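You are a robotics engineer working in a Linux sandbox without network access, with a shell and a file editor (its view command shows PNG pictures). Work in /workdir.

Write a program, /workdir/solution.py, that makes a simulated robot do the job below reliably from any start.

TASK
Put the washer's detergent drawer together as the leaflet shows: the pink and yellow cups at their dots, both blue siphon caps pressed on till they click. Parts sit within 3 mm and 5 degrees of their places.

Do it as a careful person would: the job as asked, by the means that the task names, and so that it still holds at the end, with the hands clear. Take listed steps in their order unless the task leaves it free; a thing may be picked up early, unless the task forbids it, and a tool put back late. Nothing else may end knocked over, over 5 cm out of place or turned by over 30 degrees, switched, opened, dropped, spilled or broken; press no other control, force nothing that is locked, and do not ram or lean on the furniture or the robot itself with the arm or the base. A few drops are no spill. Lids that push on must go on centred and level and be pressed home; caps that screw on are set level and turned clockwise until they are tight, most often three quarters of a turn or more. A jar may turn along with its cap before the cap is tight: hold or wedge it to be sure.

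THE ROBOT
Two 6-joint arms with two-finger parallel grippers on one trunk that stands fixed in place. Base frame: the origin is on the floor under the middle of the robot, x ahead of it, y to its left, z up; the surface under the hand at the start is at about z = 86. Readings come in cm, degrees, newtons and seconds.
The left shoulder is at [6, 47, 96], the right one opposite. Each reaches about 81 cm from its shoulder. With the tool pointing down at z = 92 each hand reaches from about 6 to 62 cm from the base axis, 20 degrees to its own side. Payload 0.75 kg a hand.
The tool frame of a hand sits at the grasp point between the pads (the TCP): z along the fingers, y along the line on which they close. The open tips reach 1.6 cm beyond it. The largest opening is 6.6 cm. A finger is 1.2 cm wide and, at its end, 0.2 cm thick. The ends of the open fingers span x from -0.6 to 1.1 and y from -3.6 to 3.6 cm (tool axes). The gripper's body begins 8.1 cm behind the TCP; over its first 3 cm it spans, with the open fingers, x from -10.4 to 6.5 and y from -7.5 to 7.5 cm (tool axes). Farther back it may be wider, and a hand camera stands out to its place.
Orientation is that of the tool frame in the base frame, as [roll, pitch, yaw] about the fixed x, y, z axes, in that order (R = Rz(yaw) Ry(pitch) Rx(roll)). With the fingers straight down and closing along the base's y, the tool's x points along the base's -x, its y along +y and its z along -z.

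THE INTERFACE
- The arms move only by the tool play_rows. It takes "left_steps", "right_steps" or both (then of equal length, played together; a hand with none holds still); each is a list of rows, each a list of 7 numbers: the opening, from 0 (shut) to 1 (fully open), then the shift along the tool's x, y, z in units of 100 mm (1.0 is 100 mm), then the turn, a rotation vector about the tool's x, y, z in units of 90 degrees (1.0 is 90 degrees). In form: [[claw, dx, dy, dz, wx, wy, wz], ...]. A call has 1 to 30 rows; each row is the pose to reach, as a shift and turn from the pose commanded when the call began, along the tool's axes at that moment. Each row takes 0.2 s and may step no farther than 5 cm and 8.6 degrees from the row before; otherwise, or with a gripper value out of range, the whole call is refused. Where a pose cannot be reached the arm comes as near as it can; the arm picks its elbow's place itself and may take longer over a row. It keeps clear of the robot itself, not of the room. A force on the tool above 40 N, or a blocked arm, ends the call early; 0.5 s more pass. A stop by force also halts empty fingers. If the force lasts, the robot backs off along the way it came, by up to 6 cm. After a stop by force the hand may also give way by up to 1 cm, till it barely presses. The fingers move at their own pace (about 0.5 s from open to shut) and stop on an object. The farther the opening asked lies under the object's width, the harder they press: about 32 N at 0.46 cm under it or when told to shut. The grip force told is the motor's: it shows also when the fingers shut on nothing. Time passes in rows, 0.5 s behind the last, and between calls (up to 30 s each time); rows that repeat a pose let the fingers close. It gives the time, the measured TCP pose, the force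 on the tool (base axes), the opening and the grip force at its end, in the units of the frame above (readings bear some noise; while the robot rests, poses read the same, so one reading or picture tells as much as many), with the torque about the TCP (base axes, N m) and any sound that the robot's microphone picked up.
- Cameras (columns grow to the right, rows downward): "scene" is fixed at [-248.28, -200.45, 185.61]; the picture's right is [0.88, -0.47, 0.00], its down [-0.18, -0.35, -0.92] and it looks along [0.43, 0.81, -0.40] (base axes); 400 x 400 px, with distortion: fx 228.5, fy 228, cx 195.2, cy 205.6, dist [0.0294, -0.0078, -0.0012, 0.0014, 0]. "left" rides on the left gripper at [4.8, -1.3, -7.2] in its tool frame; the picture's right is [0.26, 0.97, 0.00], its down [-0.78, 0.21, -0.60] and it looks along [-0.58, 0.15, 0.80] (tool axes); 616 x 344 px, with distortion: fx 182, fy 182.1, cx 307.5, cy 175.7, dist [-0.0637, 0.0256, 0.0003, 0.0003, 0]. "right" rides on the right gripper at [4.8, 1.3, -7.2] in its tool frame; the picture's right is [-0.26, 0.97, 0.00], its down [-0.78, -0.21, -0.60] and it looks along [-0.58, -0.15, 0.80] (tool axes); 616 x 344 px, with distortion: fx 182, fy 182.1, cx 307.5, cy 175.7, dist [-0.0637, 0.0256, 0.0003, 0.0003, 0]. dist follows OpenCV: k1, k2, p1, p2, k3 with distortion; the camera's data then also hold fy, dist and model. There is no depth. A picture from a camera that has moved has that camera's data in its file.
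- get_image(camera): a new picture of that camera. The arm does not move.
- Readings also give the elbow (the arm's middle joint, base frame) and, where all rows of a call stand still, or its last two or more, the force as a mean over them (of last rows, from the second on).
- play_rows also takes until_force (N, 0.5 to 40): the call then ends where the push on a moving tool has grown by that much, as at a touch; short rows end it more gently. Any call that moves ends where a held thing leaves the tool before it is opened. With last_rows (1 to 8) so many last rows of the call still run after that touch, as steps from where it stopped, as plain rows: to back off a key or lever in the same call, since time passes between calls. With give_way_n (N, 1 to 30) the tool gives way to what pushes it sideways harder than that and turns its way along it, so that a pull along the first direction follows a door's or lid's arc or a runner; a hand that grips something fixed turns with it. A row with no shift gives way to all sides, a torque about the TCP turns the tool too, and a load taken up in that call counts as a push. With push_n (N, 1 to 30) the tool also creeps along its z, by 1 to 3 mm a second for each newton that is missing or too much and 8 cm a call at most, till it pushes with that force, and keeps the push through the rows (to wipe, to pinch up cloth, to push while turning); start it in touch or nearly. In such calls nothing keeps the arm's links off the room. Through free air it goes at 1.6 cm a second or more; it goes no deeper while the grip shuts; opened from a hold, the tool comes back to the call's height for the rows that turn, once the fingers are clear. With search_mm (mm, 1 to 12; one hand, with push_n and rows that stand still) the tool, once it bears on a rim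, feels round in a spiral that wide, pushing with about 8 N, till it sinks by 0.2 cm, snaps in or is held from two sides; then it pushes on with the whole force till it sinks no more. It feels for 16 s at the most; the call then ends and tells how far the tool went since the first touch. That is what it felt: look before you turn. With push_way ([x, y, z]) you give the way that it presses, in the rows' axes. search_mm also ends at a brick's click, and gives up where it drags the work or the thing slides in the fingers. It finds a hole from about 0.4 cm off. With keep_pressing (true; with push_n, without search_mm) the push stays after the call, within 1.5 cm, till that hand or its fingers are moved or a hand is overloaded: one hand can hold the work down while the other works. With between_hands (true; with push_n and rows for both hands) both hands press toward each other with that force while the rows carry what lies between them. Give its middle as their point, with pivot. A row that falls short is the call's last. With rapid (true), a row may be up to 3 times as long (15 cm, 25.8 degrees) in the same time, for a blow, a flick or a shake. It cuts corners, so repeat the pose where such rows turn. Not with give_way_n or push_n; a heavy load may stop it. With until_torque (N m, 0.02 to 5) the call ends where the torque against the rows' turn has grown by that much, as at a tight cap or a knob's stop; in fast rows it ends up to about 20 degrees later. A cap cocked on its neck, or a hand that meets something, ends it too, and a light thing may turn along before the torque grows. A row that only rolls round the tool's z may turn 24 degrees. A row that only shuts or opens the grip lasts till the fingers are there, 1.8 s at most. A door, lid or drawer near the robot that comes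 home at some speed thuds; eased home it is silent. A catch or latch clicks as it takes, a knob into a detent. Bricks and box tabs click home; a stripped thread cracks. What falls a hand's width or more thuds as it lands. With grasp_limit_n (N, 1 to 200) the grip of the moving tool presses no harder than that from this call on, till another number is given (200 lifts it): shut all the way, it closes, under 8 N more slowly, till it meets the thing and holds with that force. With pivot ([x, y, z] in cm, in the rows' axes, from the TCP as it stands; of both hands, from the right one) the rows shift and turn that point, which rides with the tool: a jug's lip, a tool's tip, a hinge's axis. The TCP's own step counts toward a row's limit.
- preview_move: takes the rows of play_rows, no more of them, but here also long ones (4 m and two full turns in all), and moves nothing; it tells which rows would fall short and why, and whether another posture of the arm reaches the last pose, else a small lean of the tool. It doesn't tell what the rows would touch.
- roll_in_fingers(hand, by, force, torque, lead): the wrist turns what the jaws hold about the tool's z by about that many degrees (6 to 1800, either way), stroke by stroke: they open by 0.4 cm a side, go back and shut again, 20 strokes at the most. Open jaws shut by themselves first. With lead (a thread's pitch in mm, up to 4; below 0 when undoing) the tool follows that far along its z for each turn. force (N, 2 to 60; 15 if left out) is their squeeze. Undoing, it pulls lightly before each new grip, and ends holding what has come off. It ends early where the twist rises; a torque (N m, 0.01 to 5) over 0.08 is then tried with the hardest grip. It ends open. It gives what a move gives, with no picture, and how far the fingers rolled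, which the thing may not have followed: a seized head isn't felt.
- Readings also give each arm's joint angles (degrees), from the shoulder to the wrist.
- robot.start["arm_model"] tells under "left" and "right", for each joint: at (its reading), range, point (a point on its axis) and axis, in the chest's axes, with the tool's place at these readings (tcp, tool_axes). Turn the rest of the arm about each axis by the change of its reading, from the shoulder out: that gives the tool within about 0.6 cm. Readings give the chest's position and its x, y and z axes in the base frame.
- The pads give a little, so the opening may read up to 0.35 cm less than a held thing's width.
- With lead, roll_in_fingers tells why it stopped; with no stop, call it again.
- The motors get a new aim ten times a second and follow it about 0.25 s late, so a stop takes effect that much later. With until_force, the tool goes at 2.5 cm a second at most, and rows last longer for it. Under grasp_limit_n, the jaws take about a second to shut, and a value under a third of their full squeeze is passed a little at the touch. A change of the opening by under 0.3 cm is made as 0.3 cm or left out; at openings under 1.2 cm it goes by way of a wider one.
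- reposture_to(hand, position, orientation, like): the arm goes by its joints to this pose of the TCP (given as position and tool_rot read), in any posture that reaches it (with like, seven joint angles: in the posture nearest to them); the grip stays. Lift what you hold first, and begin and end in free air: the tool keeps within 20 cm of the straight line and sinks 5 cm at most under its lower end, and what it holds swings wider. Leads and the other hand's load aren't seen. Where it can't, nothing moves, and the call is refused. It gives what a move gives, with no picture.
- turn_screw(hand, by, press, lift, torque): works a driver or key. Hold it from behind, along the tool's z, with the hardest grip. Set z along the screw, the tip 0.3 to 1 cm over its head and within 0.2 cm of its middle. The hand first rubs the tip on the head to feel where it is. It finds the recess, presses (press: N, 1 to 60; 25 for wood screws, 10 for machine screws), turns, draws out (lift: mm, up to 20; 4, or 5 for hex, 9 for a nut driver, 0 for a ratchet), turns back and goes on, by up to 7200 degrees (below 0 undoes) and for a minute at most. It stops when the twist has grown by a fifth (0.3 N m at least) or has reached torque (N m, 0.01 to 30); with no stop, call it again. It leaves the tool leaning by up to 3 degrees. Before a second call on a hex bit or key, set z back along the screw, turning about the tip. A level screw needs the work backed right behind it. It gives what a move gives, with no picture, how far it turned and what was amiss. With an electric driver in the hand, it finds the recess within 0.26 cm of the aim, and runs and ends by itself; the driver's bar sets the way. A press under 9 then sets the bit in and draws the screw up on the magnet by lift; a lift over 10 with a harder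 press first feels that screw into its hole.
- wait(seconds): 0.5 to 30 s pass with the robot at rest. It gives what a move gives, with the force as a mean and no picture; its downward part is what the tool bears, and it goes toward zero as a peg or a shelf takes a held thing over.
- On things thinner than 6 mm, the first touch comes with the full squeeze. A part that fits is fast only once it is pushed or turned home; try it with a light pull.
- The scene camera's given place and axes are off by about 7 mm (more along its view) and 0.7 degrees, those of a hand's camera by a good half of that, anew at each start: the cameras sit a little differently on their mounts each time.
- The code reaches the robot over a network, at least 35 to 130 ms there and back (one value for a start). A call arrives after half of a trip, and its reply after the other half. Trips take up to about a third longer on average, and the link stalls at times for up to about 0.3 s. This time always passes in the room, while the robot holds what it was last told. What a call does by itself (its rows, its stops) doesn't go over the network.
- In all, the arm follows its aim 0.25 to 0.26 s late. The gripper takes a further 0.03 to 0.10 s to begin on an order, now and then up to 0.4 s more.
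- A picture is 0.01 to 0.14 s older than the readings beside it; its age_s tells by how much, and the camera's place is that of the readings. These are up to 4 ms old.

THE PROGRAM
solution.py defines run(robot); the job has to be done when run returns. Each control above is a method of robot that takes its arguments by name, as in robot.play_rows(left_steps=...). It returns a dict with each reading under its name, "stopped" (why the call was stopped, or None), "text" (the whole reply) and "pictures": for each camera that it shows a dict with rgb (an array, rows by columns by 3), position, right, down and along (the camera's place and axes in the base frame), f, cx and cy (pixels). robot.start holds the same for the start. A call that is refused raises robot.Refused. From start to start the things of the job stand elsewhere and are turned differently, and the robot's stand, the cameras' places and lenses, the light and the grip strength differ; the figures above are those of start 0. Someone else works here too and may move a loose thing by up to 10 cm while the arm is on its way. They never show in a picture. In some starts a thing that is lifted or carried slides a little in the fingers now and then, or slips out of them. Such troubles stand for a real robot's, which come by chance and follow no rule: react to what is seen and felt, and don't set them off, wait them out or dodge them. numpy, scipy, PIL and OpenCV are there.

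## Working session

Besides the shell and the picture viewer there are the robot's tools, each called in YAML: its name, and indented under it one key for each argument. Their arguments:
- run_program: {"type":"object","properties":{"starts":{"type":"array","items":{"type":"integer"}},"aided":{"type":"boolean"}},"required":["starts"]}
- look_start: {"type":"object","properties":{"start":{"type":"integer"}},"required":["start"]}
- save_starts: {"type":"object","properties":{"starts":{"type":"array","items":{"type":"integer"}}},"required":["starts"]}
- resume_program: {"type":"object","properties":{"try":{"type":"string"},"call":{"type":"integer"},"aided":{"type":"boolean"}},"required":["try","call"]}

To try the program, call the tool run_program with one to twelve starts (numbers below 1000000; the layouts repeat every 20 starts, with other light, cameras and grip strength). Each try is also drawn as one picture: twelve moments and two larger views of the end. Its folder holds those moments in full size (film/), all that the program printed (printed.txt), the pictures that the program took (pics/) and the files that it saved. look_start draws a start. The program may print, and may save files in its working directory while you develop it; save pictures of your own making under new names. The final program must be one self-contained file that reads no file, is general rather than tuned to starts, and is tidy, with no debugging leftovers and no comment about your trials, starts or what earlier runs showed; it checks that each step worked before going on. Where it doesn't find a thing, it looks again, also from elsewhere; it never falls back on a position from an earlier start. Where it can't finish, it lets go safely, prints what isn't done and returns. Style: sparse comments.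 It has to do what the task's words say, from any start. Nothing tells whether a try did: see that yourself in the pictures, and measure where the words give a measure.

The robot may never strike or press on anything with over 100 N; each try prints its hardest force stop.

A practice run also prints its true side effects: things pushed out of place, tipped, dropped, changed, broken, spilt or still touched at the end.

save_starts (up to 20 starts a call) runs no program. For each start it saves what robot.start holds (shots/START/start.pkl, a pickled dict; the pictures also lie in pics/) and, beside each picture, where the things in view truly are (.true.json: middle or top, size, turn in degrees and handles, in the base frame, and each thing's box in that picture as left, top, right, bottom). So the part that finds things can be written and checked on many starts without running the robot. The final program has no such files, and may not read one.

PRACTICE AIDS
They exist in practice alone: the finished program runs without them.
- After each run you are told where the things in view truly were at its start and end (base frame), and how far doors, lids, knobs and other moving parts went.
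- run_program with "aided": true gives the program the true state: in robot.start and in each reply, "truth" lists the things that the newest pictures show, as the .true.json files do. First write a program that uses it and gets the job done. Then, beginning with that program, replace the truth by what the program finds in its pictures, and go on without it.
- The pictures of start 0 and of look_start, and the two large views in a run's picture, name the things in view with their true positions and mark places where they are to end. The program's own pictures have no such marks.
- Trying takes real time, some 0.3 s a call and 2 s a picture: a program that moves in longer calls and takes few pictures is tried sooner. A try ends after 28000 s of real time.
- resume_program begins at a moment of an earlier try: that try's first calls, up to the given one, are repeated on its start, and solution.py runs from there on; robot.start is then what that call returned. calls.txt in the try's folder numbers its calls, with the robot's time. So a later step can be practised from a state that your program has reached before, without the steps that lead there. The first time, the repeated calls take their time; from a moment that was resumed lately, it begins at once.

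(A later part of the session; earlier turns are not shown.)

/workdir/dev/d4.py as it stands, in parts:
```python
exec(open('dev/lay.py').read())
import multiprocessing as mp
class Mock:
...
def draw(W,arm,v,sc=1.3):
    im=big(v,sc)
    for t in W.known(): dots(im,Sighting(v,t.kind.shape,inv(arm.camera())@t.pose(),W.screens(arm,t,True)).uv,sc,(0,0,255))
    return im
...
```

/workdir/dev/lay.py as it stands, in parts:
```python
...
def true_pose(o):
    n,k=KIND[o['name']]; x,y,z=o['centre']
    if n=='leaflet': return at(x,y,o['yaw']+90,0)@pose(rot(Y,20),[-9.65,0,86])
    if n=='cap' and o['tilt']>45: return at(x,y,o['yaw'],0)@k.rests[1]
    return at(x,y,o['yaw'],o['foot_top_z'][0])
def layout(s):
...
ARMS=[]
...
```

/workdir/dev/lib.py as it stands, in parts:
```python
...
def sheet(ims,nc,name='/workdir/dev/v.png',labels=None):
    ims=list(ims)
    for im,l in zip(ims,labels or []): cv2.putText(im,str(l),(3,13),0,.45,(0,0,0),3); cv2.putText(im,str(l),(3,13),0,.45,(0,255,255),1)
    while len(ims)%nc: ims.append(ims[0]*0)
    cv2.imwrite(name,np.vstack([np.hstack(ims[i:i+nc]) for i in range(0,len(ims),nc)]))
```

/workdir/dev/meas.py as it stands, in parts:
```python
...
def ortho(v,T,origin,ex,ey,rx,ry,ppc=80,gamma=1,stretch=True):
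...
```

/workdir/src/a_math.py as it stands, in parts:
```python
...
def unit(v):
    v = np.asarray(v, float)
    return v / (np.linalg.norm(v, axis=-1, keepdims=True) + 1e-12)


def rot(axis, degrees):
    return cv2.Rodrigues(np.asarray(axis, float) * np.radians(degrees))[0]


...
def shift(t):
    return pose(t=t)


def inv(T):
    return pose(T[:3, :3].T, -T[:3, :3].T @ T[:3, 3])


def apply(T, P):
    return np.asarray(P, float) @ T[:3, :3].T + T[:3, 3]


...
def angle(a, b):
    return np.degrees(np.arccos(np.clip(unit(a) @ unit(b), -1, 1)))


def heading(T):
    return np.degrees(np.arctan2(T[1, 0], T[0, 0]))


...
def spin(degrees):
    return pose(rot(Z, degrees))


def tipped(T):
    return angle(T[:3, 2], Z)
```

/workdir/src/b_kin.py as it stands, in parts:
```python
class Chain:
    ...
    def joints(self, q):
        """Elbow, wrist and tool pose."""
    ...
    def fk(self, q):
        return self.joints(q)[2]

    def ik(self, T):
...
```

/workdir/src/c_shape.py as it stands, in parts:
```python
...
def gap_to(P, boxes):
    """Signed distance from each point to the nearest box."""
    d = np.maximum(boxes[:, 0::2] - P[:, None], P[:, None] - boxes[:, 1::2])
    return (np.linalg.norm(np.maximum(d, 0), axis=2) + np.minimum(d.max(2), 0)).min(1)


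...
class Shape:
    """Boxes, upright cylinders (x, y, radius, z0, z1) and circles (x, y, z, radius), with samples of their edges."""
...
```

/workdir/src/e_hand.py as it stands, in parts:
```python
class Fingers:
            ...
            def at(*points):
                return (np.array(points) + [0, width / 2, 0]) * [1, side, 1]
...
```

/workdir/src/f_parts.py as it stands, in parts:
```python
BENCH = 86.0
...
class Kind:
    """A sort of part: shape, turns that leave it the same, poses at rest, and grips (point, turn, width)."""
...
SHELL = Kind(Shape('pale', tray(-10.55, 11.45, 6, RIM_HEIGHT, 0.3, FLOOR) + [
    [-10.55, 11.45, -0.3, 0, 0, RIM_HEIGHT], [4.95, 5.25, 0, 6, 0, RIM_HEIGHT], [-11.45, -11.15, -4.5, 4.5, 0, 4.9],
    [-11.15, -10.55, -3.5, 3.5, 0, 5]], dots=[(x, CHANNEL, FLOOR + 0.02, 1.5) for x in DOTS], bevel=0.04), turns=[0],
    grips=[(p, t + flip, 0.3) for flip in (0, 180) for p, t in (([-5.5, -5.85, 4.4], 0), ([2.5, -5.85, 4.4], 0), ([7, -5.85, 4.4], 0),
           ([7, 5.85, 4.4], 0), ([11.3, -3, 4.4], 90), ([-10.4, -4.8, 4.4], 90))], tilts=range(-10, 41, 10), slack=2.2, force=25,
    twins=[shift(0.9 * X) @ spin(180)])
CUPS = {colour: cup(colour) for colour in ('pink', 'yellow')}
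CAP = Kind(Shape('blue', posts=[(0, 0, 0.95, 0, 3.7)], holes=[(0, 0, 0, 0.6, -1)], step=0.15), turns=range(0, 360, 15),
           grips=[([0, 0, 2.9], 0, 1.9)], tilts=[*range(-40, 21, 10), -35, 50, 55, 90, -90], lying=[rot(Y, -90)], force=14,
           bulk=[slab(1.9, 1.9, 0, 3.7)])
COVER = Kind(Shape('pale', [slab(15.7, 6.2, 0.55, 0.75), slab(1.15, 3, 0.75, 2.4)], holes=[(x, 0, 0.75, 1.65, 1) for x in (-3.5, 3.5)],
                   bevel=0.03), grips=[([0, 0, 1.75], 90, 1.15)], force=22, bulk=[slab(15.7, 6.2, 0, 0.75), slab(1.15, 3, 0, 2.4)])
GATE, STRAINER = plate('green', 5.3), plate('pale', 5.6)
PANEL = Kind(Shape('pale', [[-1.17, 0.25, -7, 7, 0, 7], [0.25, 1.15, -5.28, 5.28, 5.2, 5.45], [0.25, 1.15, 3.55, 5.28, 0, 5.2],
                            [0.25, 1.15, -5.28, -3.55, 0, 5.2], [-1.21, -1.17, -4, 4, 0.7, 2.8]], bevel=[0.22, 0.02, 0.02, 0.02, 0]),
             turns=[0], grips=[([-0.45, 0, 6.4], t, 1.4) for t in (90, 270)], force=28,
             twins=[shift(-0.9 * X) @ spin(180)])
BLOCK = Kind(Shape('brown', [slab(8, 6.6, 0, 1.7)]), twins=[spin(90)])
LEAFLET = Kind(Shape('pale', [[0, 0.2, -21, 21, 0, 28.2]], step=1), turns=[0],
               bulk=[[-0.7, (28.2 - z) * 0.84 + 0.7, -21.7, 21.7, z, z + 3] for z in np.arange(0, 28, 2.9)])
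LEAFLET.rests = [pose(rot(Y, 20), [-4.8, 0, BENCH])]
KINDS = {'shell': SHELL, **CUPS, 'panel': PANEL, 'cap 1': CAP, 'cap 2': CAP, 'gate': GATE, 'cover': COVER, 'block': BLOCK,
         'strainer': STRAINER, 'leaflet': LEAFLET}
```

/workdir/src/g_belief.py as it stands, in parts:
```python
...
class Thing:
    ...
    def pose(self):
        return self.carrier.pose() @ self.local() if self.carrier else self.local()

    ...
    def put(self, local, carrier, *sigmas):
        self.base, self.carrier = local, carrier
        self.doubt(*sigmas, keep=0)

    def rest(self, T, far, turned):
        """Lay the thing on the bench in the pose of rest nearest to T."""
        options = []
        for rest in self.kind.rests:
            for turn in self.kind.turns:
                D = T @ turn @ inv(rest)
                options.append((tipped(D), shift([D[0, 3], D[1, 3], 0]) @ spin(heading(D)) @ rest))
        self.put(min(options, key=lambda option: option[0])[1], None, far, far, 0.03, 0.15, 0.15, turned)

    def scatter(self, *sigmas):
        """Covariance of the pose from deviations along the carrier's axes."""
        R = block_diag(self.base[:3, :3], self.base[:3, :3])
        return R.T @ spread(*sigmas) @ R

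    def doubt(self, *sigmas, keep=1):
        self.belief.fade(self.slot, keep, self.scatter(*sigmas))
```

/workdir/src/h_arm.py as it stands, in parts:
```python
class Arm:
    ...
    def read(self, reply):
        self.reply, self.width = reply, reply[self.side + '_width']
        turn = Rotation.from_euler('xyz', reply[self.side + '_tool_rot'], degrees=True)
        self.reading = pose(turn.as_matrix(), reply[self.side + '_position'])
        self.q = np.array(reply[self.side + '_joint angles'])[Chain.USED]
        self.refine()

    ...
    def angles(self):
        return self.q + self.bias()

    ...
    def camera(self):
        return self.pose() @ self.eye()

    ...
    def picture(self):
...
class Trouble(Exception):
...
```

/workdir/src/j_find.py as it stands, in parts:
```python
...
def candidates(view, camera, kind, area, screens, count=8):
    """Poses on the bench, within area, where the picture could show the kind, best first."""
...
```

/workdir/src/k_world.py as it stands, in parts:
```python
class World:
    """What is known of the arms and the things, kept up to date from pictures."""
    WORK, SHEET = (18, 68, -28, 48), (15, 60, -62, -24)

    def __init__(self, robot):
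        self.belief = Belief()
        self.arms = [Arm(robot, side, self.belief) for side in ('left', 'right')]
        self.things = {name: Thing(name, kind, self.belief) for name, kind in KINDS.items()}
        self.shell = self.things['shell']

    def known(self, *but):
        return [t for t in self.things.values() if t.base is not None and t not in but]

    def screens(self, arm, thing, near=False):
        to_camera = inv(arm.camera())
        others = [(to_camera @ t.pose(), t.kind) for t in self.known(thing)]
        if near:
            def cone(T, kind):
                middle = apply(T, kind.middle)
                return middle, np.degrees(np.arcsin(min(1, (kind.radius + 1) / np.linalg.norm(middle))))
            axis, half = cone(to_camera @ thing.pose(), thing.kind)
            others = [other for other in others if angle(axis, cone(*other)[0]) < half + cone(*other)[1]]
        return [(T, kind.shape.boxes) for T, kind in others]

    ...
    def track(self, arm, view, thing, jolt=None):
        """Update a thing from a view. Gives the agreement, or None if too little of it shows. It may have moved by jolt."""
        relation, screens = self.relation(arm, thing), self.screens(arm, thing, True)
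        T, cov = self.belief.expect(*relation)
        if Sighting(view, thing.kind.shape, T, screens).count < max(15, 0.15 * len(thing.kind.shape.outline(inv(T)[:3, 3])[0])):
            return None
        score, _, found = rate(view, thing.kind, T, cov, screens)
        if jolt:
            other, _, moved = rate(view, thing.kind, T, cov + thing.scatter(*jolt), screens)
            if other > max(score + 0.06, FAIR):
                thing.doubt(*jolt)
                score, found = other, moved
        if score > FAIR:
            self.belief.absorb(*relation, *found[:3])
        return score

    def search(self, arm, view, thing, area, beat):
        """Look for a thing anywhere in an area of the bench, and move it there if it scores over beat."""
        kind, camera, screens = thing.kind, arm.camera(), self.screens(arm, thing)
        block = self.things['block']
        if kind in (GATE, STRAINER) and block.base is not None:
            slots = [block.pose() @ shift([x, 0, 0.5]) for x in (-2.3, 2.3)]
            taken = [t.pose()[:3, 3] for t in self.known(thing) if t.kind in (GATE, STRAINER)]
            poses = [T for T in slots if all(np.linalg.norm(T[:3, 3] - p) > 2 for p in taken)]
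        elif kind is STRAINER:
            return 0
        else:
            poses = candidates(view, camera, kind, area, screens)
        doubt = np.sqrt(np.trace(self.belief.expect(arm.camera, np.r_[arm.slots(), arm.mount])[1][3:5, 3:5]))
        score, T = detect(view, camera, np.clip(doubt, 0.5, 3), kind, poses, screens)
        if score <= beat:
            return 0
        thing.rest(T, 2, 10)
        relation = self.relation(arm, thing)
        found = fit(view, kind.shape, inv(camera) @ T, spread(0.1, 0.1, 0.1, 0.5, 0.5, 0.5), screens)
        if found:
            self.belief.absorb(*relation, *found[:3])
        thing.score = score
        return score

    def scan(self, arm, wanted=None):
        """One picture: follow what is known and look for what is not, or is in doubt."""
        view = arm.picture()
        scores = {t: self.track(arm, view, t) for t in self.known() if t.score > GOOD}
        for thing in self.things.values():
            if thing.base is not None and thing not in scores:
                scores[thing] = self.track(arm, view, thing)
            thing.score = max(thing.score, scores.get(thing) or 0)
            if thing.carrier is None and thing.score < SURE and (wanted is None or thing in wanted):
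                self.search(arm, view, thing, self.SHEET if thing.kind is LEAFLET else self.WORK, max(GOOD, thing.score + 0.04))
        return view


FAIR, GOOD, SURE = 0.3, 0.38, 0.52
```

View /workdir/dev/v.png

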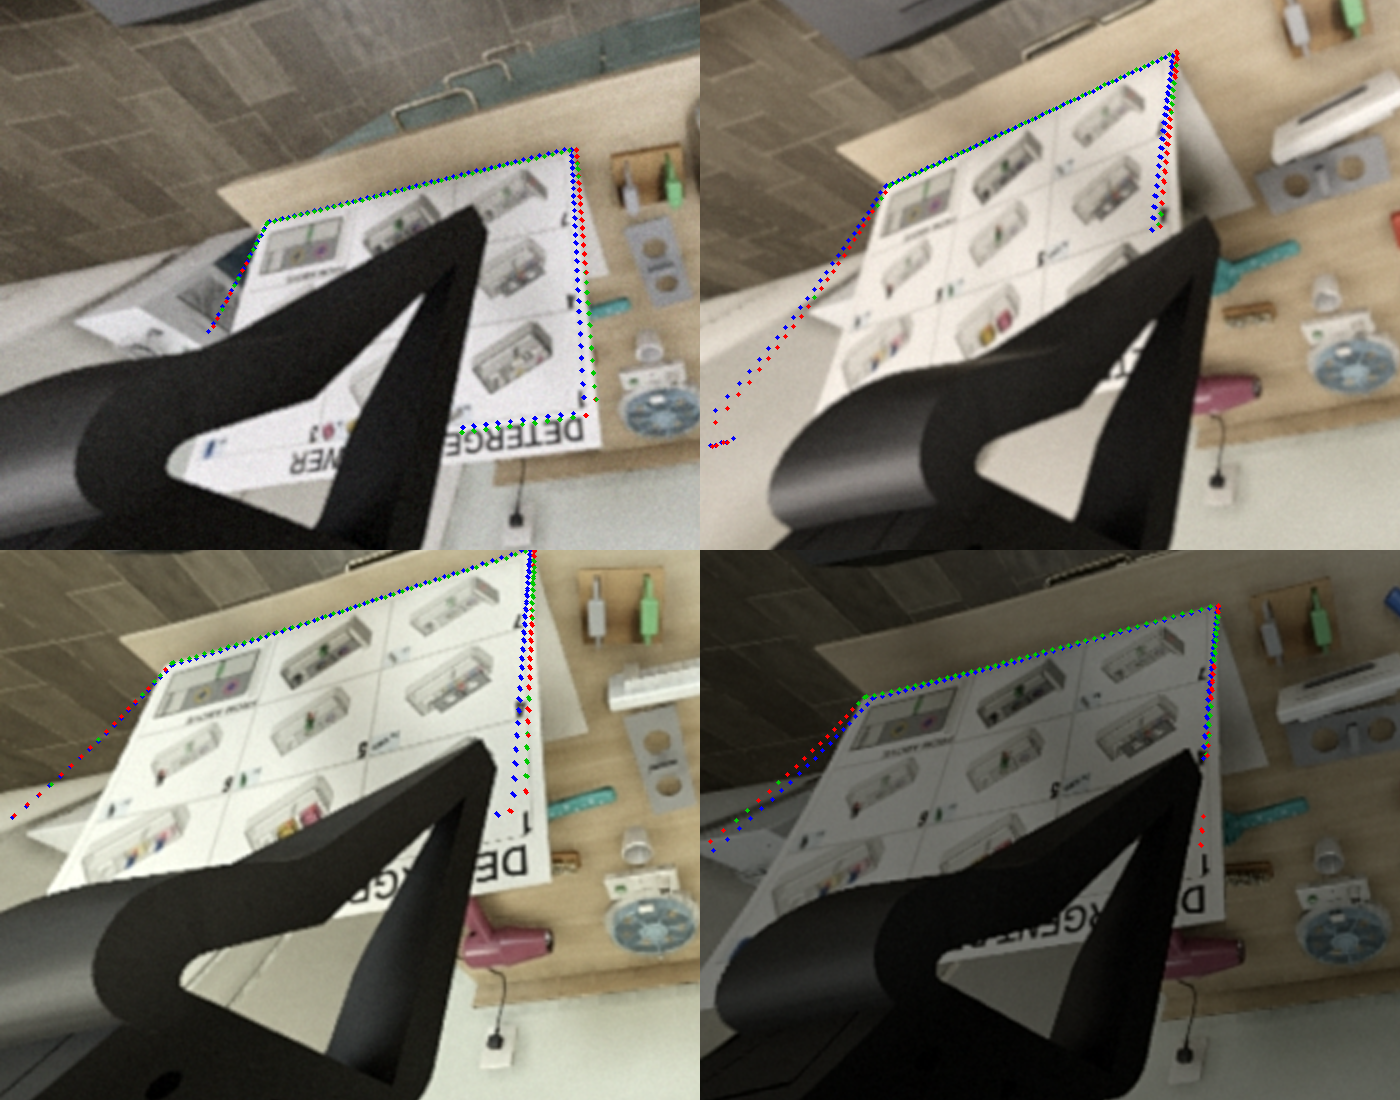

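```bash
cd /workdir; cat > dev/d6.py <<'E'
exec(open('dev/d4.py').read().split("def one")[0])
def setup(s,names):
    r=Mock(s); W=World(r); Lo=layout(s); log={n:(a,b) for n,a,b in pickle.load(open(f'runs/010_start{s}/log.pkl','rb'))}; out=[]
    for n,(k,T) in Lo.items():
        if n in('shell','pink','yellow','panel','block','gate'): W.things[n].rest(T,.05,.5)
    for n in names:
        arm=W.arms[n[0]=='r']; r.next,m=log[n]; arm.read(m); arm.travelled=50; v=arm.picture()
        for t in W.known(): W.track(arm,v,t)
        out.append((v,arm.camera()))
    return Lo,out
ims=[]
for s in (4,15):
    Lo,V=setup(s,['right1','right0','left0']); F=Lo['leaflet'][1]; B=at(F[0,3],F[1,3],heading(F),86)
    for v,cam in V[1:]:
        ims.append(cv2.resize(ortho(v,inv(cam)@B,(0,21,0),X,Z,(-3,24),(-3,30),ppc=18),(486,594)))
sheet(ims,4)
E
python3 dev/d6.py
```

```text
(no output)
```

View /workdir/dev/v.png

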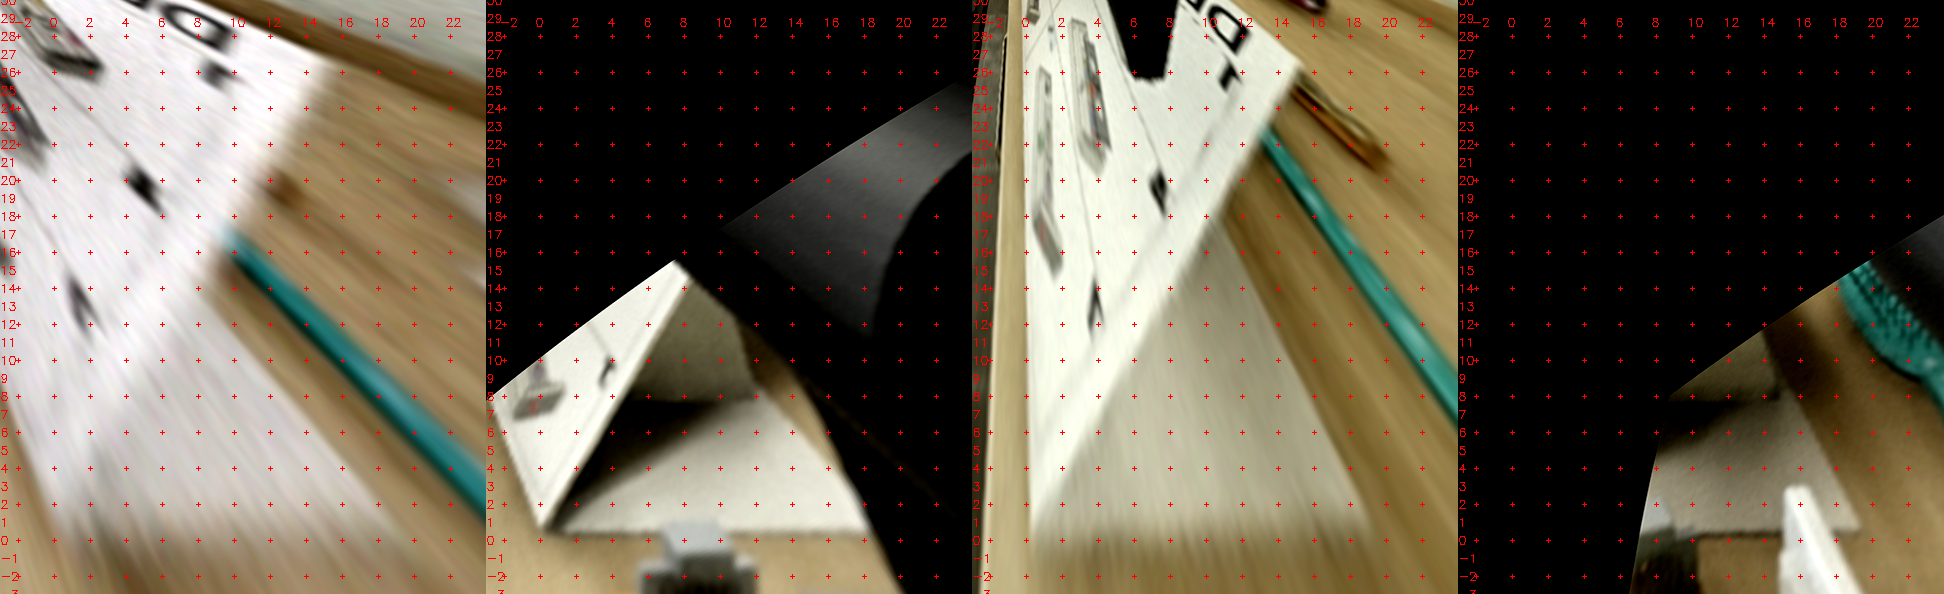

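```bash
cd /workdir; python3 - <<'E'
s=open('src/f_parts.py').read()
a=s.index("LEAFLET = Kind"); b=s.index("KINDS =")
s=s[:a]+'''LEAFLET = Kind(Shape('pale', [[0, 0.2, -21, 21, 0, 30]], step=1), turns=[0],
               bulk=[[-0.4, 0.8, -21.3, 21.3, -0.5, 30.3], [0, 17, -21.3, 21.3, 0, 10.3], [0, 17, -10, 10, 10, 25]])
LEAFLET.rests = [pose(rot(Y, 30), [-14.6, 0, BENCH + 0.5])]
'''+s[b:]
s=s.replace("""KINDS = {'shell': SHELL, **CUPS, 'panel': PANEL, 'cap 1': CAP, 'cap 2': CAP, 'gate': GATE, 'cover': COVER, 'block': BLOCK,
         'strainer': STRAINER, 'leaflet': LEAFLET}""","""KINDS = {**CUPS, 'cap 1': CAP, 'cap 2': CAP, 'gate': GATE, 'block': BLOCK, 'strainer': STRAINER, 'leaflet': LEAFLET, 'shell': SHELL,
         'panel': PANEL, 'cover': COVER}""")
open('src/f_parts.py','w').write(s)
s=open('dev/lay.py').read()
s=s.replace("pose(rot(Y,20),[-9.65,0,86])","pose(rot(Y,30),[-9.65,0,86.5])")
open('dev/lay.py','w').write(s)
s=open('src/k_world.py').read()
a=s.index("        block = self.things['block']"); b=s.index("        doubt = np.sqrt")
s=s[:a]+'''        gate, block = self.things['gate'], self.things['block']
        slots = [shift([x, 0, 0.5]) for x in (-2.3, 2.3)]
        if kind is BLOCK:
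            poses = [gate.pose() @ inv(slot) for slot in slots if gate.base is not None]
        elif kind is STRAINER:
            poses = [block.pose() @ slot for slot in slots if block.base is not None]
            poses = [T for T in poses if np.linalg.norm((T - gate.pose())[:3, 3]) > 2]
        else:
            poses = candidates(view, camera, kind, area, screens)
        if kind is GATE:
            screens = self.screens(arm, thing, block) + [(inv(camera), np.array([[0, 99, -99, 99, 0, BENCH + 1.7]]))]
'''+s[b:]
s=s.replace("""    def screens(self, arm, thing, near=False):
        to_camera = inv(arm.camera())
        others = [(to_camera @ t.pose(), t.kind) for t in self.known(thing)]""","""    def screens(self, arm, thing, *but, near=False):
        to_camera = inv(arm.camera())
        others = [(to_camera @ t.pose(), t.kind) for t in self.known(thing, *but)]""")
s=s.replace("self.screens(arm, thing, True)","self.screens(arm, thing, near=True)")
s=s.replace("(15, 60, -62, -24)","(25, 65, -62, -24)")
open('src/k_world.py','w').write(s)
s=open('dev/d4.py').read()
s=s.replace("W.screens(arm,t,True)","W.screens(arm,t,near=True)")
open('dev/d4.py','w').write(s)
E
OMP_NUM_THREADS=1 python3 dev/d4.py 2,4,7,15,16
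```

```text
2 right0 pink 0.51/2.5 yell 0.56/1.6 cap  0.55/1.1 cap  0.55/1.2 gate 0.42/0.8 bloc 0.68/0.9 stra 0.59/0.8 leaf - shel 0.43/2.6 pane 0.58/1.0 cove 0.68/4.0 t=7
2 right1 pink 0.51/2.1 yell 0.57/1.6 cap  0.56/1.2 cap  0.56/1.3 gate 0.46/1.1 bloc 0.68/1.1 stra 0.65/1.0 leaf 0.74/1.7 shel 0.47/1.8 pane 0.58/1.3 cove 0.72/3.7 t=3
2 left0 pink 0.60/1.4 yell 0.57/1.0 cap  0.70/0.7 cap  0.77/0.8 gate 0.57/0.6 bloc 0.81/0.7 stra 0.65/0.6 leaf 0.74/1.0 shel 0.54/1.1 pane 0.61/0.7 cove 0.72/3.2 t=0
2 left1 pink 0.61/1.3 yell 0.67/0.9 cap  0.70/0.7 cap  0.77/0.7 gate 0.67/0.6 bloc 0.81/0.6 stra 0.65/0.5 leaf 0.74/1.0 shel 0.55/1.1 pane 0.61/0.7 cove 0.76/3.2 t=0
4 right0 pink 0.59/4.3 yell 0.58/3.6 cap  0.64/3.0 cap  0.64/2.4 gate 0.46/1.9 bloc 0.62/2.1 stra 0.46/1.9 leaf 0.41/6.6 shel - pane 0.39/20.2 cove 0.71/2.6 t=7
4 right1 pink 0.59/4.0 yell 0.58/3.3 cap  0.64/2.8 cap  0.64/2.2 gate 0.52/1.7 bloc 0.62/1.8 stra 0.62/1.7 leaf 0.41/6.5 shel 0.41/3.8 pane 0.61/2.1 cove 0.72/2.4 t=3
4 left0 pink 0.59/2.9 yell 0.58/2.5 cap  0.64/2.1 cap  0.64/1.7 gate 0.52/1.5 bloc 0.62/1.5 stra 0.62/1.6 leaf 0.41/6.4 shel 0.41/2.9 pane 0.61/1.7 cove 0.72/1.9 t=3
4 left1 pink 0.59/2.7 yell 0.58/2.3 cap  0.64/1.8 cap  0.64/1.5 gate 0.52/1.3 bloc 0.62/1.3 stra 0.62/1.4 leaf 0.41/6.7 shel 0.41/2.7 pane 0.61/1.5 cove 0.72/1.6 t=3
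7 right0 pink - yell 0.54/2.3 cap  0.67/1.5 cap  0.65/1.6 gate - bloc - stra - leaf 0.66/2.8 shel 0.44/2.8 pane 0.56/1.0 cove 0.67/0.9 t=6
7 right1 pink - yell 0.54/1.7 cap  0.67/1.5 cap  0.65/1.5 gate - bloc - stra - leaf 0.66/1.5 shel 0.45/1.9 pane 0.60/1.1 cove 0.73/1.0 t=3
7 left0 pink 0.54/1.2 yell 0.55/1.2 cap  0.67/1.1 cap  0.65/1.1 gate 0.49/1.2 bloc 0.57/7.7 stra - leaf 0.66/0.8 shel 0.48/1.4 pane 0.60/0.9 cove 0.73/0.9 t=3
7 left1 pink 0.54/0.7 yell 0.55/0.9 cap  0.67/1.0 cap  0.65/0.9 gate 0.49/1.1 bloc 0.57/7.7 stra - leaf 0.66/1.2 shel 0.48/1.1 pane 0.60/1.1 cove 0.73/1.2 t=3
15 right0 pink 0.46/1.2 yell 0.54/1.1 cap  0.64/4.8 cap  0.64/0.8 gate 0.46/0.8 bloc 0.52/0.9 stra 0.58/0.9 leaf 0.77/0.8 shel 0.52/1.1 pane 0.68/0.9 cove 0.69/0.9 t=7
15 right1 pink 0.46/1.2 yell 0.54/1.1 cap  0.64/4.7 cap  0.64/0.8 gate 0.65/0.9 bloc 0.64/0.9 stra 0.63/0.9 leaf 0.77/0.8 shel 0.52/1.1 pane 0.68/0.9 cove 0.69/0.9 t=2
15 left0 pink 0.56/0.9 yell 0.54/0.8 cap  0.64/5.0 cap  0.64/0.7 gate 0.65/0.7 bloc 0.64/0.8 stra 0.63/0.8 leaf 0.77/1.0 shel 0.52/0.7 pane 0.68/0.7 cove 0.69/0.6 t=0
15 left1 pink 0.56/0.7 yell 0.54/0.6 cap  0.64/5.3 cap  0.64/0.6 gate 0.65/0.5 bloc 0.64/0.6 stra 0.63/0.6 leaf 0.77/0.9 shel 0.52/0.6 pane 0.68/0.5 cove 0.75/0.4 t=0
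16 right0 pink 0.50/3.4 yell 0.61/2.4 cap  0.75/1.6 cap  0.61/1.5 gate 0.50/1.3 bloc 0.47/1.1 stra 0.60/1.2 leaf 0.72/2.9 shel 0.56/3.4 pane 0.60/1.9 cove 0.76/2.2 t=7
16 right1 pink 0.50/3.1 yell 0.61/2.3 cap  0.75/1.7 cap  0.61/1.6 gate 0.70/1.4 bloc 0.54/1.3 stra 0.71/1.3 leaf 0.75/2.4 shel 0.56/3.2 pane 0.64/1.9 cove 0.77/2.1 t=0
16 left0 pink 0.65/0.6 yell 0.65/0.3 cap  0.75/0.1 cap  0.70/0.2 gate 0.70/0.3 bloc 0.65/0.4 stra 0.71/0.5 leaf 0.75/1.5 shel 0.58/0.7 pane 0.64/0.4 cove 0.77/0.6 t=0
16 left1 pink 0.73/0.2 yell 0.73/0.2 cap  0.75/0.3 cap  0.70/0.4 gate 0.70/0.4 bloc 0.65/0.5 stra 0.71/0.6 leaf 0.75/1.2 shel 0.64/0.3 pane 0.64/0.4 cove 0.80/0.5 t=0
```

```bash
cd /workdir; python3 - <<'E'
s=open('src/g_belief.py').read()
a=s.index("    def rest("); b=s.index("    def scatter")
s=s[:a]+'''    def rest(self, T, far, turned, firm=True):
        """Lay the thing on the bench in the pose of rest nearest to T."""
        D, rest = min(((T @ turn @ inv(rest), rest) for rest in self.kind.rests for turn in self.kind.turns), key=lambda pair: tipped(pair[0]))
        R = spin(heading(D)) @ rest
        offset = (apply(T, self.kind.middle) - apply(R, self.kind.middle)) * [1, 1, 0]
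        self.put(shift(offset) @ R, None, far, far, *((0.03, 0.15, 0.15) if firm else (0.6, 2, 2)), turned)

'''+s[b:]
open('src/g_belief.py','w').write(s)
s=open('src/k_world.py').read()
s=s.replace("thing.rest(T, 2, 10)","thing.rest(T, 2, 10, score > SURE)")
a=s.index("    def scan(")
s=s[:a]+'''    def scan(self, arm, wanted=None):
        """One picture: follow what is known, and search for what is unknown or in doubt."""
        view = arm.picture()
        for thing in sorted(self.known(), key=lambda t: -t.score):
            score = self.track(arm, view, thing)
            if score is not None and score < FAIR:
                thing.score = min(thing.score - 0.05, SURE - 0.05)
        for thing in wanted or self.things.values():
            if thing.carrier is None and thing.score < SURE:
                self.search(arm, view, thing, self.SHEET if thing.kind is LEAFLET else self.WORK, max(GOOD, thing.score + 0.02))
        return view


FAIR, GOOD, SURE = 0.3, 0.38, 0.5
'''
open('src/k_world.py','w').write(s)
E
OMP_NUM_THREADS=1 python3 dev/d4.py 2,4,7,15,16
```

```text
2 right0 pink 0.51/3.2 yell 0.56/2.8 cap  0.54/2.3 cap  0.55/2.2 gate 0.41/1.7 bloc 0.70/1.9 stra 0.61/1.6 leaf 0.41/57.2 shel 0.42/4.0 pane 0.56/2.3 cove 0.67/4.0 t=7
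2 right1 pink 0.51/2.6 yell 0.56/2.2 cap  0.54/1.8 cap  0.55/1.7 gate 0.41/1.4 bloc 0.70/1.4 stra 0.61/1.2 leaf 0.73/1.4 shel 0.47/2.6 pane 0.56/1.8 cove 0.67/3.0 t=3
2 left0 pink 0.51/1.0 yell 0.56/1.0 cap  0.54/0.8 cap  0.55/0.7 gate 0.41/0.8 bloc 0.70/0.6 stra 0.61/0.6 leaf 0.73/0.6 shel 0.55/1.3 pane 0.56/0.8 cove 0.67/2.9 t=3
2 left1 pink 0.51/0.8 yell 0.56/0.6 cap  0.54/0.5 cap  0.55/0.4 gate 0.41/0.4 bloc 0.70/0.4 stra 0.61/0.4 leaf 0.73/0.7 shel 0.55/0.8 pane 0.56/0.5 cove 0.67/3.0 t=1
4 right0 pink 0.59/4.5 yell 0.58/3.7 cap  0.62/2.5 cap  0.62/3.2 gate 0.48/2.1 bloc 0.62/2.4 stra 0.47/2.1 leaf - shel - pane - cove 0.75/2.2 t=7
4 right1 pink 0.59/3.6 yell 0.58/2.8 cap  0.62/1.8 cap  0.62/2.3 gate 0.48/1.3 bloc 0.62/1.6 stra 0.54/1.3 leaf - shel 0.40/3.1 pane 0.61/1.8 cove 0.75/1.3 t=5
4 left0 pink 0.45/3.7 yell 0.51/0.9 cap  0.69/1.0 cap  0.57/1.0 gate 0.48/1.3 bloc 0.68/1.3 stra 0.45/1.3 leaf - shel 0.53/1.8 pane 0.51/1.2 cove 0.75/1.3 t=6
4 left1 pink 0.54/1.6 yell 0.51/1.3 cap  0.69/1.3 cap  0.57/1.3 gate 0.48/1.1 bloc 0.68/1.1 stra 0.45/1.2 leaf - shel 0.53/1.6 pane 0.51/1.2 cove 0.75/1.2 t=1
7 right0 pink - yell 0.55/3.7 cap  0.67/3.5 cap  0.65/3.6 gate - bloc - stra - leaf - shel 0.44/4.1 pane 0.56/2.9 cove 0.65/3.0 t=7
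7 right1 pink - yell 0.55/3.4 cap  0.67/3.2 cap  0.65/3.2 gate - bloc - stra - leaf 0.48/2.0 shel 0.44/3.7 pane 0.56/2.6 cove 0.65/2.7 t=4
7 left0 pink 0.51/2.4 yell 0.55/2.2 cap  0.67/2.2 cap  0.65/2.2 gate 0.46/2.3 bloc 0.61/8.6 stra - leaf 0.48/1.9 shel 0.49/2.3 pane 0.56/1.9 cove 0.65/2.1 t=4
7 left1 pink 0.51/1.6 yell 0.55/1.8 cap  0.67/1.9 cap  0.65/1.8 gate 0.46/2.0 bloc 0.61/8.3 stra - leaf 0.48/2.1 shel 0.49/1.8 pane 0.56/1.8 cove 0.65/2.0 t=3
15 right0 pink 0.46/2.3 yell 0.56/1.6 cap  0.65/1.2 cap  0.66/0.6 gate 0.43/1.0 bloc 0.52/1.0 stra 0.54/0.8 leaf 0.70/2.9 shel 0.52/1.8 pane 0.69/1.2 cove 0.70/2.1 t=6
15 right1 pink 0.46/2.0 yell 0.56/1.4 cap  0.65/1.2 cap  0.66/0.8 gate 0.43/1.0 bloc 0.52/0.8 stra 0.54/0.8 leaf 0.70/1.6 shel 0.52/1.6 pane 0.69/1.2 cove 0.70/1.7 t=1
15 left0 pink 0.46/0.7 yell 0.56/0.3 cap  0.65/0.2 cap  0.66/0.2 gate 0.43/0.5 bloc 0.52/0.6 stra 0.45/0.5 leaf 0.70/1.5 shel 0.52/0.5 pane 0.69/0.6 cove 0.70/0.8 t=1
15 left1 pink 0.50/0.9 yell 0.56/0.3 cap  0.65/0.3 cap  0.66/0.5 gate 0.43/0.5 bloc 0.52/0.6 stra 0.45/0.5 leaf 0.70/1.1 shel 0.52/0.5 pane 0.69/0.6 cove 0.70/0.6 t=1
16 right0 pink 0.51/3.9 yell 0.61/2.6 cap  0.74/1.5 cap  0.61/1.1 gate 0.46/0.9 bloc 0.51/0.8 stra 0.61/0.8 leaf - shel 0.55/3.8 pane 0.59/1.6 cove 0.76/1.9 t=7
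16 right1 pink 0.51/3.4 yell 0.61/2.4 cap  0.74/1.6 cap  0.61/1.3 gate 0.46/1.0 bloc 0.51/0.8 stra 0.61/0.8 leaf - shel 0.55/3.4 pane 0.59/1.6 cove 0.76/1.8 t=1
16 left0 pink 0.51/0.8 yell 0.61/0.5 cap  0.74/0.4 cap  0.61/0.2 gate 0.46/0.3 bloc 0.51/0.5 stra 0.61/0.6 leaf - shel 0.55/0.8 pane 0.59/0.4 cove 0.76/0.6 t=1
16 left1 pink 0.51/0.4 yell 0.61/0.4 cap  0.74/0.5 cap  0.61/0.5 gate 0.46/0.5 bloc 0.51/0.6 stra 0.61/0.7 leaf - shel 0.55/0.3 pane 0.59/0.5 cove 0.76/0.5 t=1
```

```bash
cd /workdir; cat > src/i_plan.py <<'E'


@lru_cache(None)
def hand_points(opening):
    """Points on the fingers and the gripper's body in the tool frame, and the room each needs."""
    fingers = [[x, side * (opening / 2 + y), 1.6 - t] for t in (0, 0.5, 1, 1.5, 2, 2.7, 3.4, 4.2, 5, 6, 7, 8, 9) for side in (-1, 1)
               for x in (-0.07 - 0.35 * t, 0.39, 0.84 + 0.21 * t + 0.8 * (t > 5.5)) for y in (0, min(0.26 + 0.41 * t, 2.8))]
    body = [[x, y, z] for x0, x1, half, z0, z1 in ((-2.6, 2.4, 7.6, -10.1, -7.6), (-10.8, -3, 3, -13.7, -9.7), (3, 6.6, 2, -9.2, -7.1))
            for x in np.linspace(x0, x1, int((x1 - x0) / 1.5) + 2) for y in np.linspace(-half, half, int(half / 0.75) + 2) for z in (z0, z1)]
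    return np.array(fingers + body), np.r_[[0.05] * len(fingers), [0.6] * len(body)]


class Scene:
    """Obstacles: (kind, pose) pairs, the bench, and the clutter behind the line x = back."""

    def __init__(self, items, back):
        self.items, self.back = items, back
        self.solids = [(inv(T), apply(T, kind.middle), kind.radius, kind.bulk) for kind, T in items]

    def plus(self, *items):
        return Scene(self.items + list(items), self.back)

    def gaps(self, P, cap=3.0):
        x, z = P[:, 0] - self.back, P[:, 2] - BENCH
        gap = np.minimum(cap, np.minimum(np.maximum(11 - x, z - 20), np.maximum(2 - x, z - 4.5)))
        for to_local, middle, radius, boxes in self.solids:
            near = np.linalg.norm(P - middle, axis=1) < radius + cap
            if near.any():
                gap[near] = np.minimum(gap[near], gap_to(apply(to_local, P[near]), boxes))
        return gap

    def room(self, chain, q, opening, load=None):
        """Clearance of the fingers and their load, and of the rest of the arm, beyond what they need."""
        elbow, wrist, T = chain.joints(q)
        points, need = hand_points(round(opening, 1))
        if load is not None:
            points, need = np.vstack([points, load]), np.r_[need, np.zeros(len(load))]
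        P = apply(T, points)
        gap = np.minimum(self.gaps(P), P[:, 2] - BENCH - 0.1) - need
        links = np.vstack([wrist + np.linspace(0, 8, 4)[:, None] * T[:3, 2], np.linspace(wrist, elbow, 14)])
        return gap[need < 0.5].min(), min(gap[need > 0.5].min(), self.gaps(links, 7.0).min() - 4.0)


def strain(chain, q):
    """How awkward a posture is; infinite where the arm cannot work in it."""
    if q is None or (q < chain.limits[:, 0] + 4).any() or (q > chain.limits[:, 1] - 4).any():
        return np.inf
    bend = q[2] - chain.crook
    if not 20 < bend < 150 or q[4] < 12 or abs(q[3]) > 100:
        return np.inf
    return (max(0, 55 - bend) / 20) ** 2 + (q[3] / 70) ** 2 + (max(0, abs(q[5]) - 110) / 40) ** 2 + (max(0, 35 - q[4]) / 15) ** 2


def raised(chain, T, rise):
    """Joint angles for a pose lifted by rise, drawn in toward the shoulder as far as that takes."""
    inward = unit((chain.shoulder - T[:3, 3]) * [1, 1, 0])
    for back in np.arange(0, 30, 1.5):
        q = chain.ik(shift(rise * Z + back * inward) @ T)
        if q is not None and q[2] - chain.crook > 16 and q[4] < chain.limits[4, 1] - 2:
            return q
    return None


def route(arm, goal, scene, load):
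    """The shortest of some paths in joint angles that keeps clear of the scene."""
    chain, start = arm.chain, arm.angles()
    ends = [chain.fk(q) for q in (start, goal)]
    near = [min(scene.room(chain, q, arm.opening, load)) - 0.25 for q in (start, goal)]

    def samples(path):
        return np.vstack([np.linspace(a, b, int(np.abs((b - a) / [2, 2, 2, 4, 4, 8]).max()) + 2) for a, b in zip([start, *path], path)])

    def shortfall(path):
        worst = 0
        for q in samples(path):
            at = chain.fk(q)[:3, 3]
            need = min(2.0, *[gap + 0.2 * np.linalg.norm(at - T[:3, 3]) for gap, T in zip(near, ends)])
            worst = max(worst, need - min(scene.room(chain, q, arm.opening, load)))
            if worst > best[0]:
                break
        return worst

    paths, low = [[goal]], min(T[2, 3] for T in ends)
    for height in low + np.array([2.5, 5, 8, 12, 17, 23, 29]):
        a, b = [raised(chain, T, max(0, height - T[2, 3])) for T in ends]
        if a is not None and b is not None:
            between_ends = (a + b) / 2
            paths += [[a, goal], [b, goal], [a, b, goal]] + [[a, between_ends + [0, -lean, lean, 0, 0, 0], b, goal] for lean in (10, 25)]
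    best = 3, None
    for path in sorted(paths, key=lambda path: np.abs(np.diff([start, *path], axis=0) / [2, 2, 2, 4, 4, 8]).max(1).sum()):
        worst = shortfall(path)
        if worst < best[0] - 0.05:
            best = worst, path
        if worst <= 0:
            break
    if best[0] > 1.5:
        raise Trouble('no free way for the arm')
    return best[1]


def aimed(yaw, tilt, point):
    return pose(rot(Z, yaw) @ rot(Y, 180 - tilt), point)


def vantages(arm, point, distance, scene, way=None):
    """Postures, easiest first, from which the camera sees a point clear of the fingers; if given, looking along way."""
    ray, options = unit([-0.22, 0, 1]), []
    for yaw in range(0, 360, 15):
        for tilt in (-30, -15, 0, 15, 30, 45):
            T = aimed(yaw, tilt, point) @ shift(-arm.lens[:3, 3] - distance * ray)
            q = arm.chain.ik(T)
            off = angle(T[:3, :3] @ ray, -0.9 * Z + 0.3 * X if way is None else way)
            options.append((strain(arm.chain, q) + (off / (25 if way is None else 12)) ** 2, q))
    return ((cost, q) for cost, q in sorted(options, key=lambda option: option[0])
            if cost < np.inf and min(scene.room(arm.chain, q, 6.6)) > 1.5)


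class Grasp:
    """Where the tool is in a part's frame, leaning by tilt about the line on which the fingers close."""

    def __init__(self, kind, point, turn, width, tilt):
        R = rot(Z, turn) @ rot(Y, 180 - tilt)
        self.tool = pose(R, point - R @ [0.35, 0, 0.95])
        self.point, self.width, self.tilt = point, width, tilt
        self.opening, self.release = min(6.6, width + kind.slack), width + 0.6

    def rolled(self, roll):
        """The tool leaning across the fingers as well; the part swings into line as it is lifted."""
        axis = unit(np.cross(self.tool[:3, 1], Z))
        lift = 0.35 * (self.opening + self.width) * abs(np.sin(np.radians(roll))) * 0.7
        return shift(self.point + lift * Z) @ pose(rot(axis, roll)) @ shift(-self.point) @ self.tool


@lru_cache(None)
def grasps(kind):
    return [Grasp(kind, np.array(point, float), turn, width, tilt) for point, turn, width in kind.grips for tilt in kind.tilts]


def best_end(arm, grasp, poses, scene, opening, rise, rolls=(0,)):
    """The least awkward way for an arm to hold a part in one of some equal poses: (cost, part's pose, tool's pose)."""
    options = []
    for T in poses:
        level = T @ grasp.tool
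        if abs(level[2, 1]) > 0.2 or level[2, 2] > -0.5:
            continue
        for roll in rolls:
            tool = T @ grasp.rolled(roll) if roll else level
            low = arm.chain.ik(tool)
            if strain(arm.chain, low) < np.inf:
                high = arm.chain.ik(shift(rise * Z) @ tool)
                cost = (strain(arm.chain, low) + strain(arm.chain, high)) / 2 + (angle(tool[:3, 2], -Z) / 35) ** 2
                options.append((cost + 60 * level[2, 1] ** 2 + abs(roll) / 4, T, tool, low, high))
    best = np.inf, None, None
    for cost, T, tool, low, high in sorted(options, key=lambda option: option[0]):
        if cost < best[0] and scene is None:
            return cost, T, tool
        if cost < best[0]:
            fingers, body = scene.room(arm.chain, low, opening)
            cost += 3 * max(0, 1.2 - body) + 3 * max(0, 0.5 - fingers)
            if min(fingers, body) > 0 and cost < best[0] and min(scene.room(arm.chain, high, opening)) > 0:
                best = cost, T, tool
    return best
E
python3 - <<'E'
s=open('/workdir/src/f_parts.py').read()
s=s.replace("grips=[([0, 0, 1.75], 90, 1.15)], force=22,","grips=[([0, 0, 1.75], 90, 1.15), ([0, 0, 1.75], 0, 3)], force=22, rolls=range(-30, 31, 10),\n             tilts=range(-20, 51, 5),")
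open('/workdir/src/f_parts.py','w').write(s)
E
cat > dev/p3.py <<'E'
exec(open('dev/lay.py').read())
for s in range(20):
    Lo=layout(s); back=max(apply(T,k.skin)[:,0].max() for n,(k,T) in Lo.items() if n!='leaflet'); out=f'{s:2d}'
    for name in ('pink','yellow','cover','gate','strainer','panel'):
        if name not in Lo: continue
        k,T=Lo[name]; out+=f' |{name[:3]}'
        sc=Scene([v for n,v in Lo.items()],back)
        for a in ARMS:
            r=min(((best_end(a,g,[T@S for S in k.turns],sc,g.opening,3,k.rolls),g) for g in grasps(k)),key=lambda x:x[0][0])
            if r[0][0]<np.inf:
                out+=f' {a.side[0]}{r[0][0]:.1f}'
                if name=='cover': out+=f'(w{r[1].width:.0f} t{r[1].tilt} r{np.degrees(np.arcsin(r[0][2][2,1])):.0f})'
    print(out)
E
time python3 dev/p3.py
```

```text
 0 |pin l0.0 |yel l0.0 |cov r1.9(w1 t-20 r0) |gat l2.6 r0.0 |str r0.0 |pan r1.0
 1 |pin l0.0 |yel l0.0 |cov l2.1(w3 t-20 r0) r4.7(w1 t-20 r0) |gat l0.0 r0.5 |str l0.5 r0.0 |pan l1.9 r1.2
 2 |pin l0.0 |yel l0.0 |cov r2.5(w1 t-20 r0) |gat r0.0 |str r0.0 |pan r1.3
 3 |pin l0.0 |yel l0.0 |cov r0.6(w3 t0 r0) |gat l3.6 r0.0 |str r0.0 |pan l2.1 r0.9
 4 |pin l0.0 |yel l0.0 |cov r2.0(w3 t30 r0) |gat r0.1 |str r0.2 |pan l5.1 r1.6
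 5 |pin l0.0 |yel l0.0 |cov r1.4(w3 t20 r0) |gat l0.8 r0.0 |str l1.7 r0.0 |pan l3.8 r0.8
 6 |pin l0.0 |yel l0.0 r3.4 |cov r1.0(w1 t5 r0) |gat r0.0 |str r0.0 |pan r0.8
 7 |pin |yel l0.0 |cov r0.6(w3 t0 r0) |gat l3.9 r0.0 |str r0.0 |pan l4.0 r0.8
 8 |pin l0.0 |yel l0.0 |cov r0.6(w3 t0 r0) |gat r0.0 |str r0.0 |pan l4.9 r0.8
 9 |pin l0.0 |yel l0.0 |cov r0.7(w3 t0 r0) |gat r0.0 |str r0.2 |pan l5.1 r0.8
10 |pin l0.0 |yel l0.0 |cov l7.8(w3 t50 r0) r1.3(w1 t-10 r0) |gat r0.0 |str r0.3 |pan l4.0 r0.8
11 |pin l0.0 |yel l0.0 |cov l9.2(w3 t50 r0) r1.8(w1 t-15 r0) |gat l0.8 r0.3 |str l3.1 r0.0 |pan l4.0 r1.0
12 |pin l0.0 |yel l0.0 |cov r1.4(w1 t5 r0) |gat r0.0 |str r0.0 |pan r0.8
13 |pin l0.4 |yel l0.0 |cov r0.6(w1 t0 r0) |gat r0.0 |str r0.2 |pan r0.8
14 |pin l0.0 |yel l0.0 |cov r0.7(w3 t0 r0) |gat r0.0 |str r0.0 |pan r0.8
15 |pin l0.0 |yel l0.0 |cov r7.8(w3 t25 r-10) |gat l3.4 r0.1 |str r1.3 |pan l3.4 r0.8
16 |pin l0.0 |yel l0.0 |cov r0.8(w1 t5 r0) |gat r0.0 |str r0.0 |pan l3.4 r0.8
17 |pin l0.0 |yel l0.0 |cov r1.2(w1 t-10 r0) |gat r0.0 |str r0.1 |pan l4.4 r0.8
18 |pin l0.0 |yel l0.0 |cov r2.0(w1 t-15 r0) |gat l1.5 r0.1 |str r0.0 |pan l3.9 r1.2
19 |pin l0.0 |yel l0.0 |cov r4.4(w3 t45 r0) |gat l2.6 r0.1 |str r0.0 |pan l3.7 r2.0
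real	0m5.225s
user	0m5.352s
sys	0m0.056s
```

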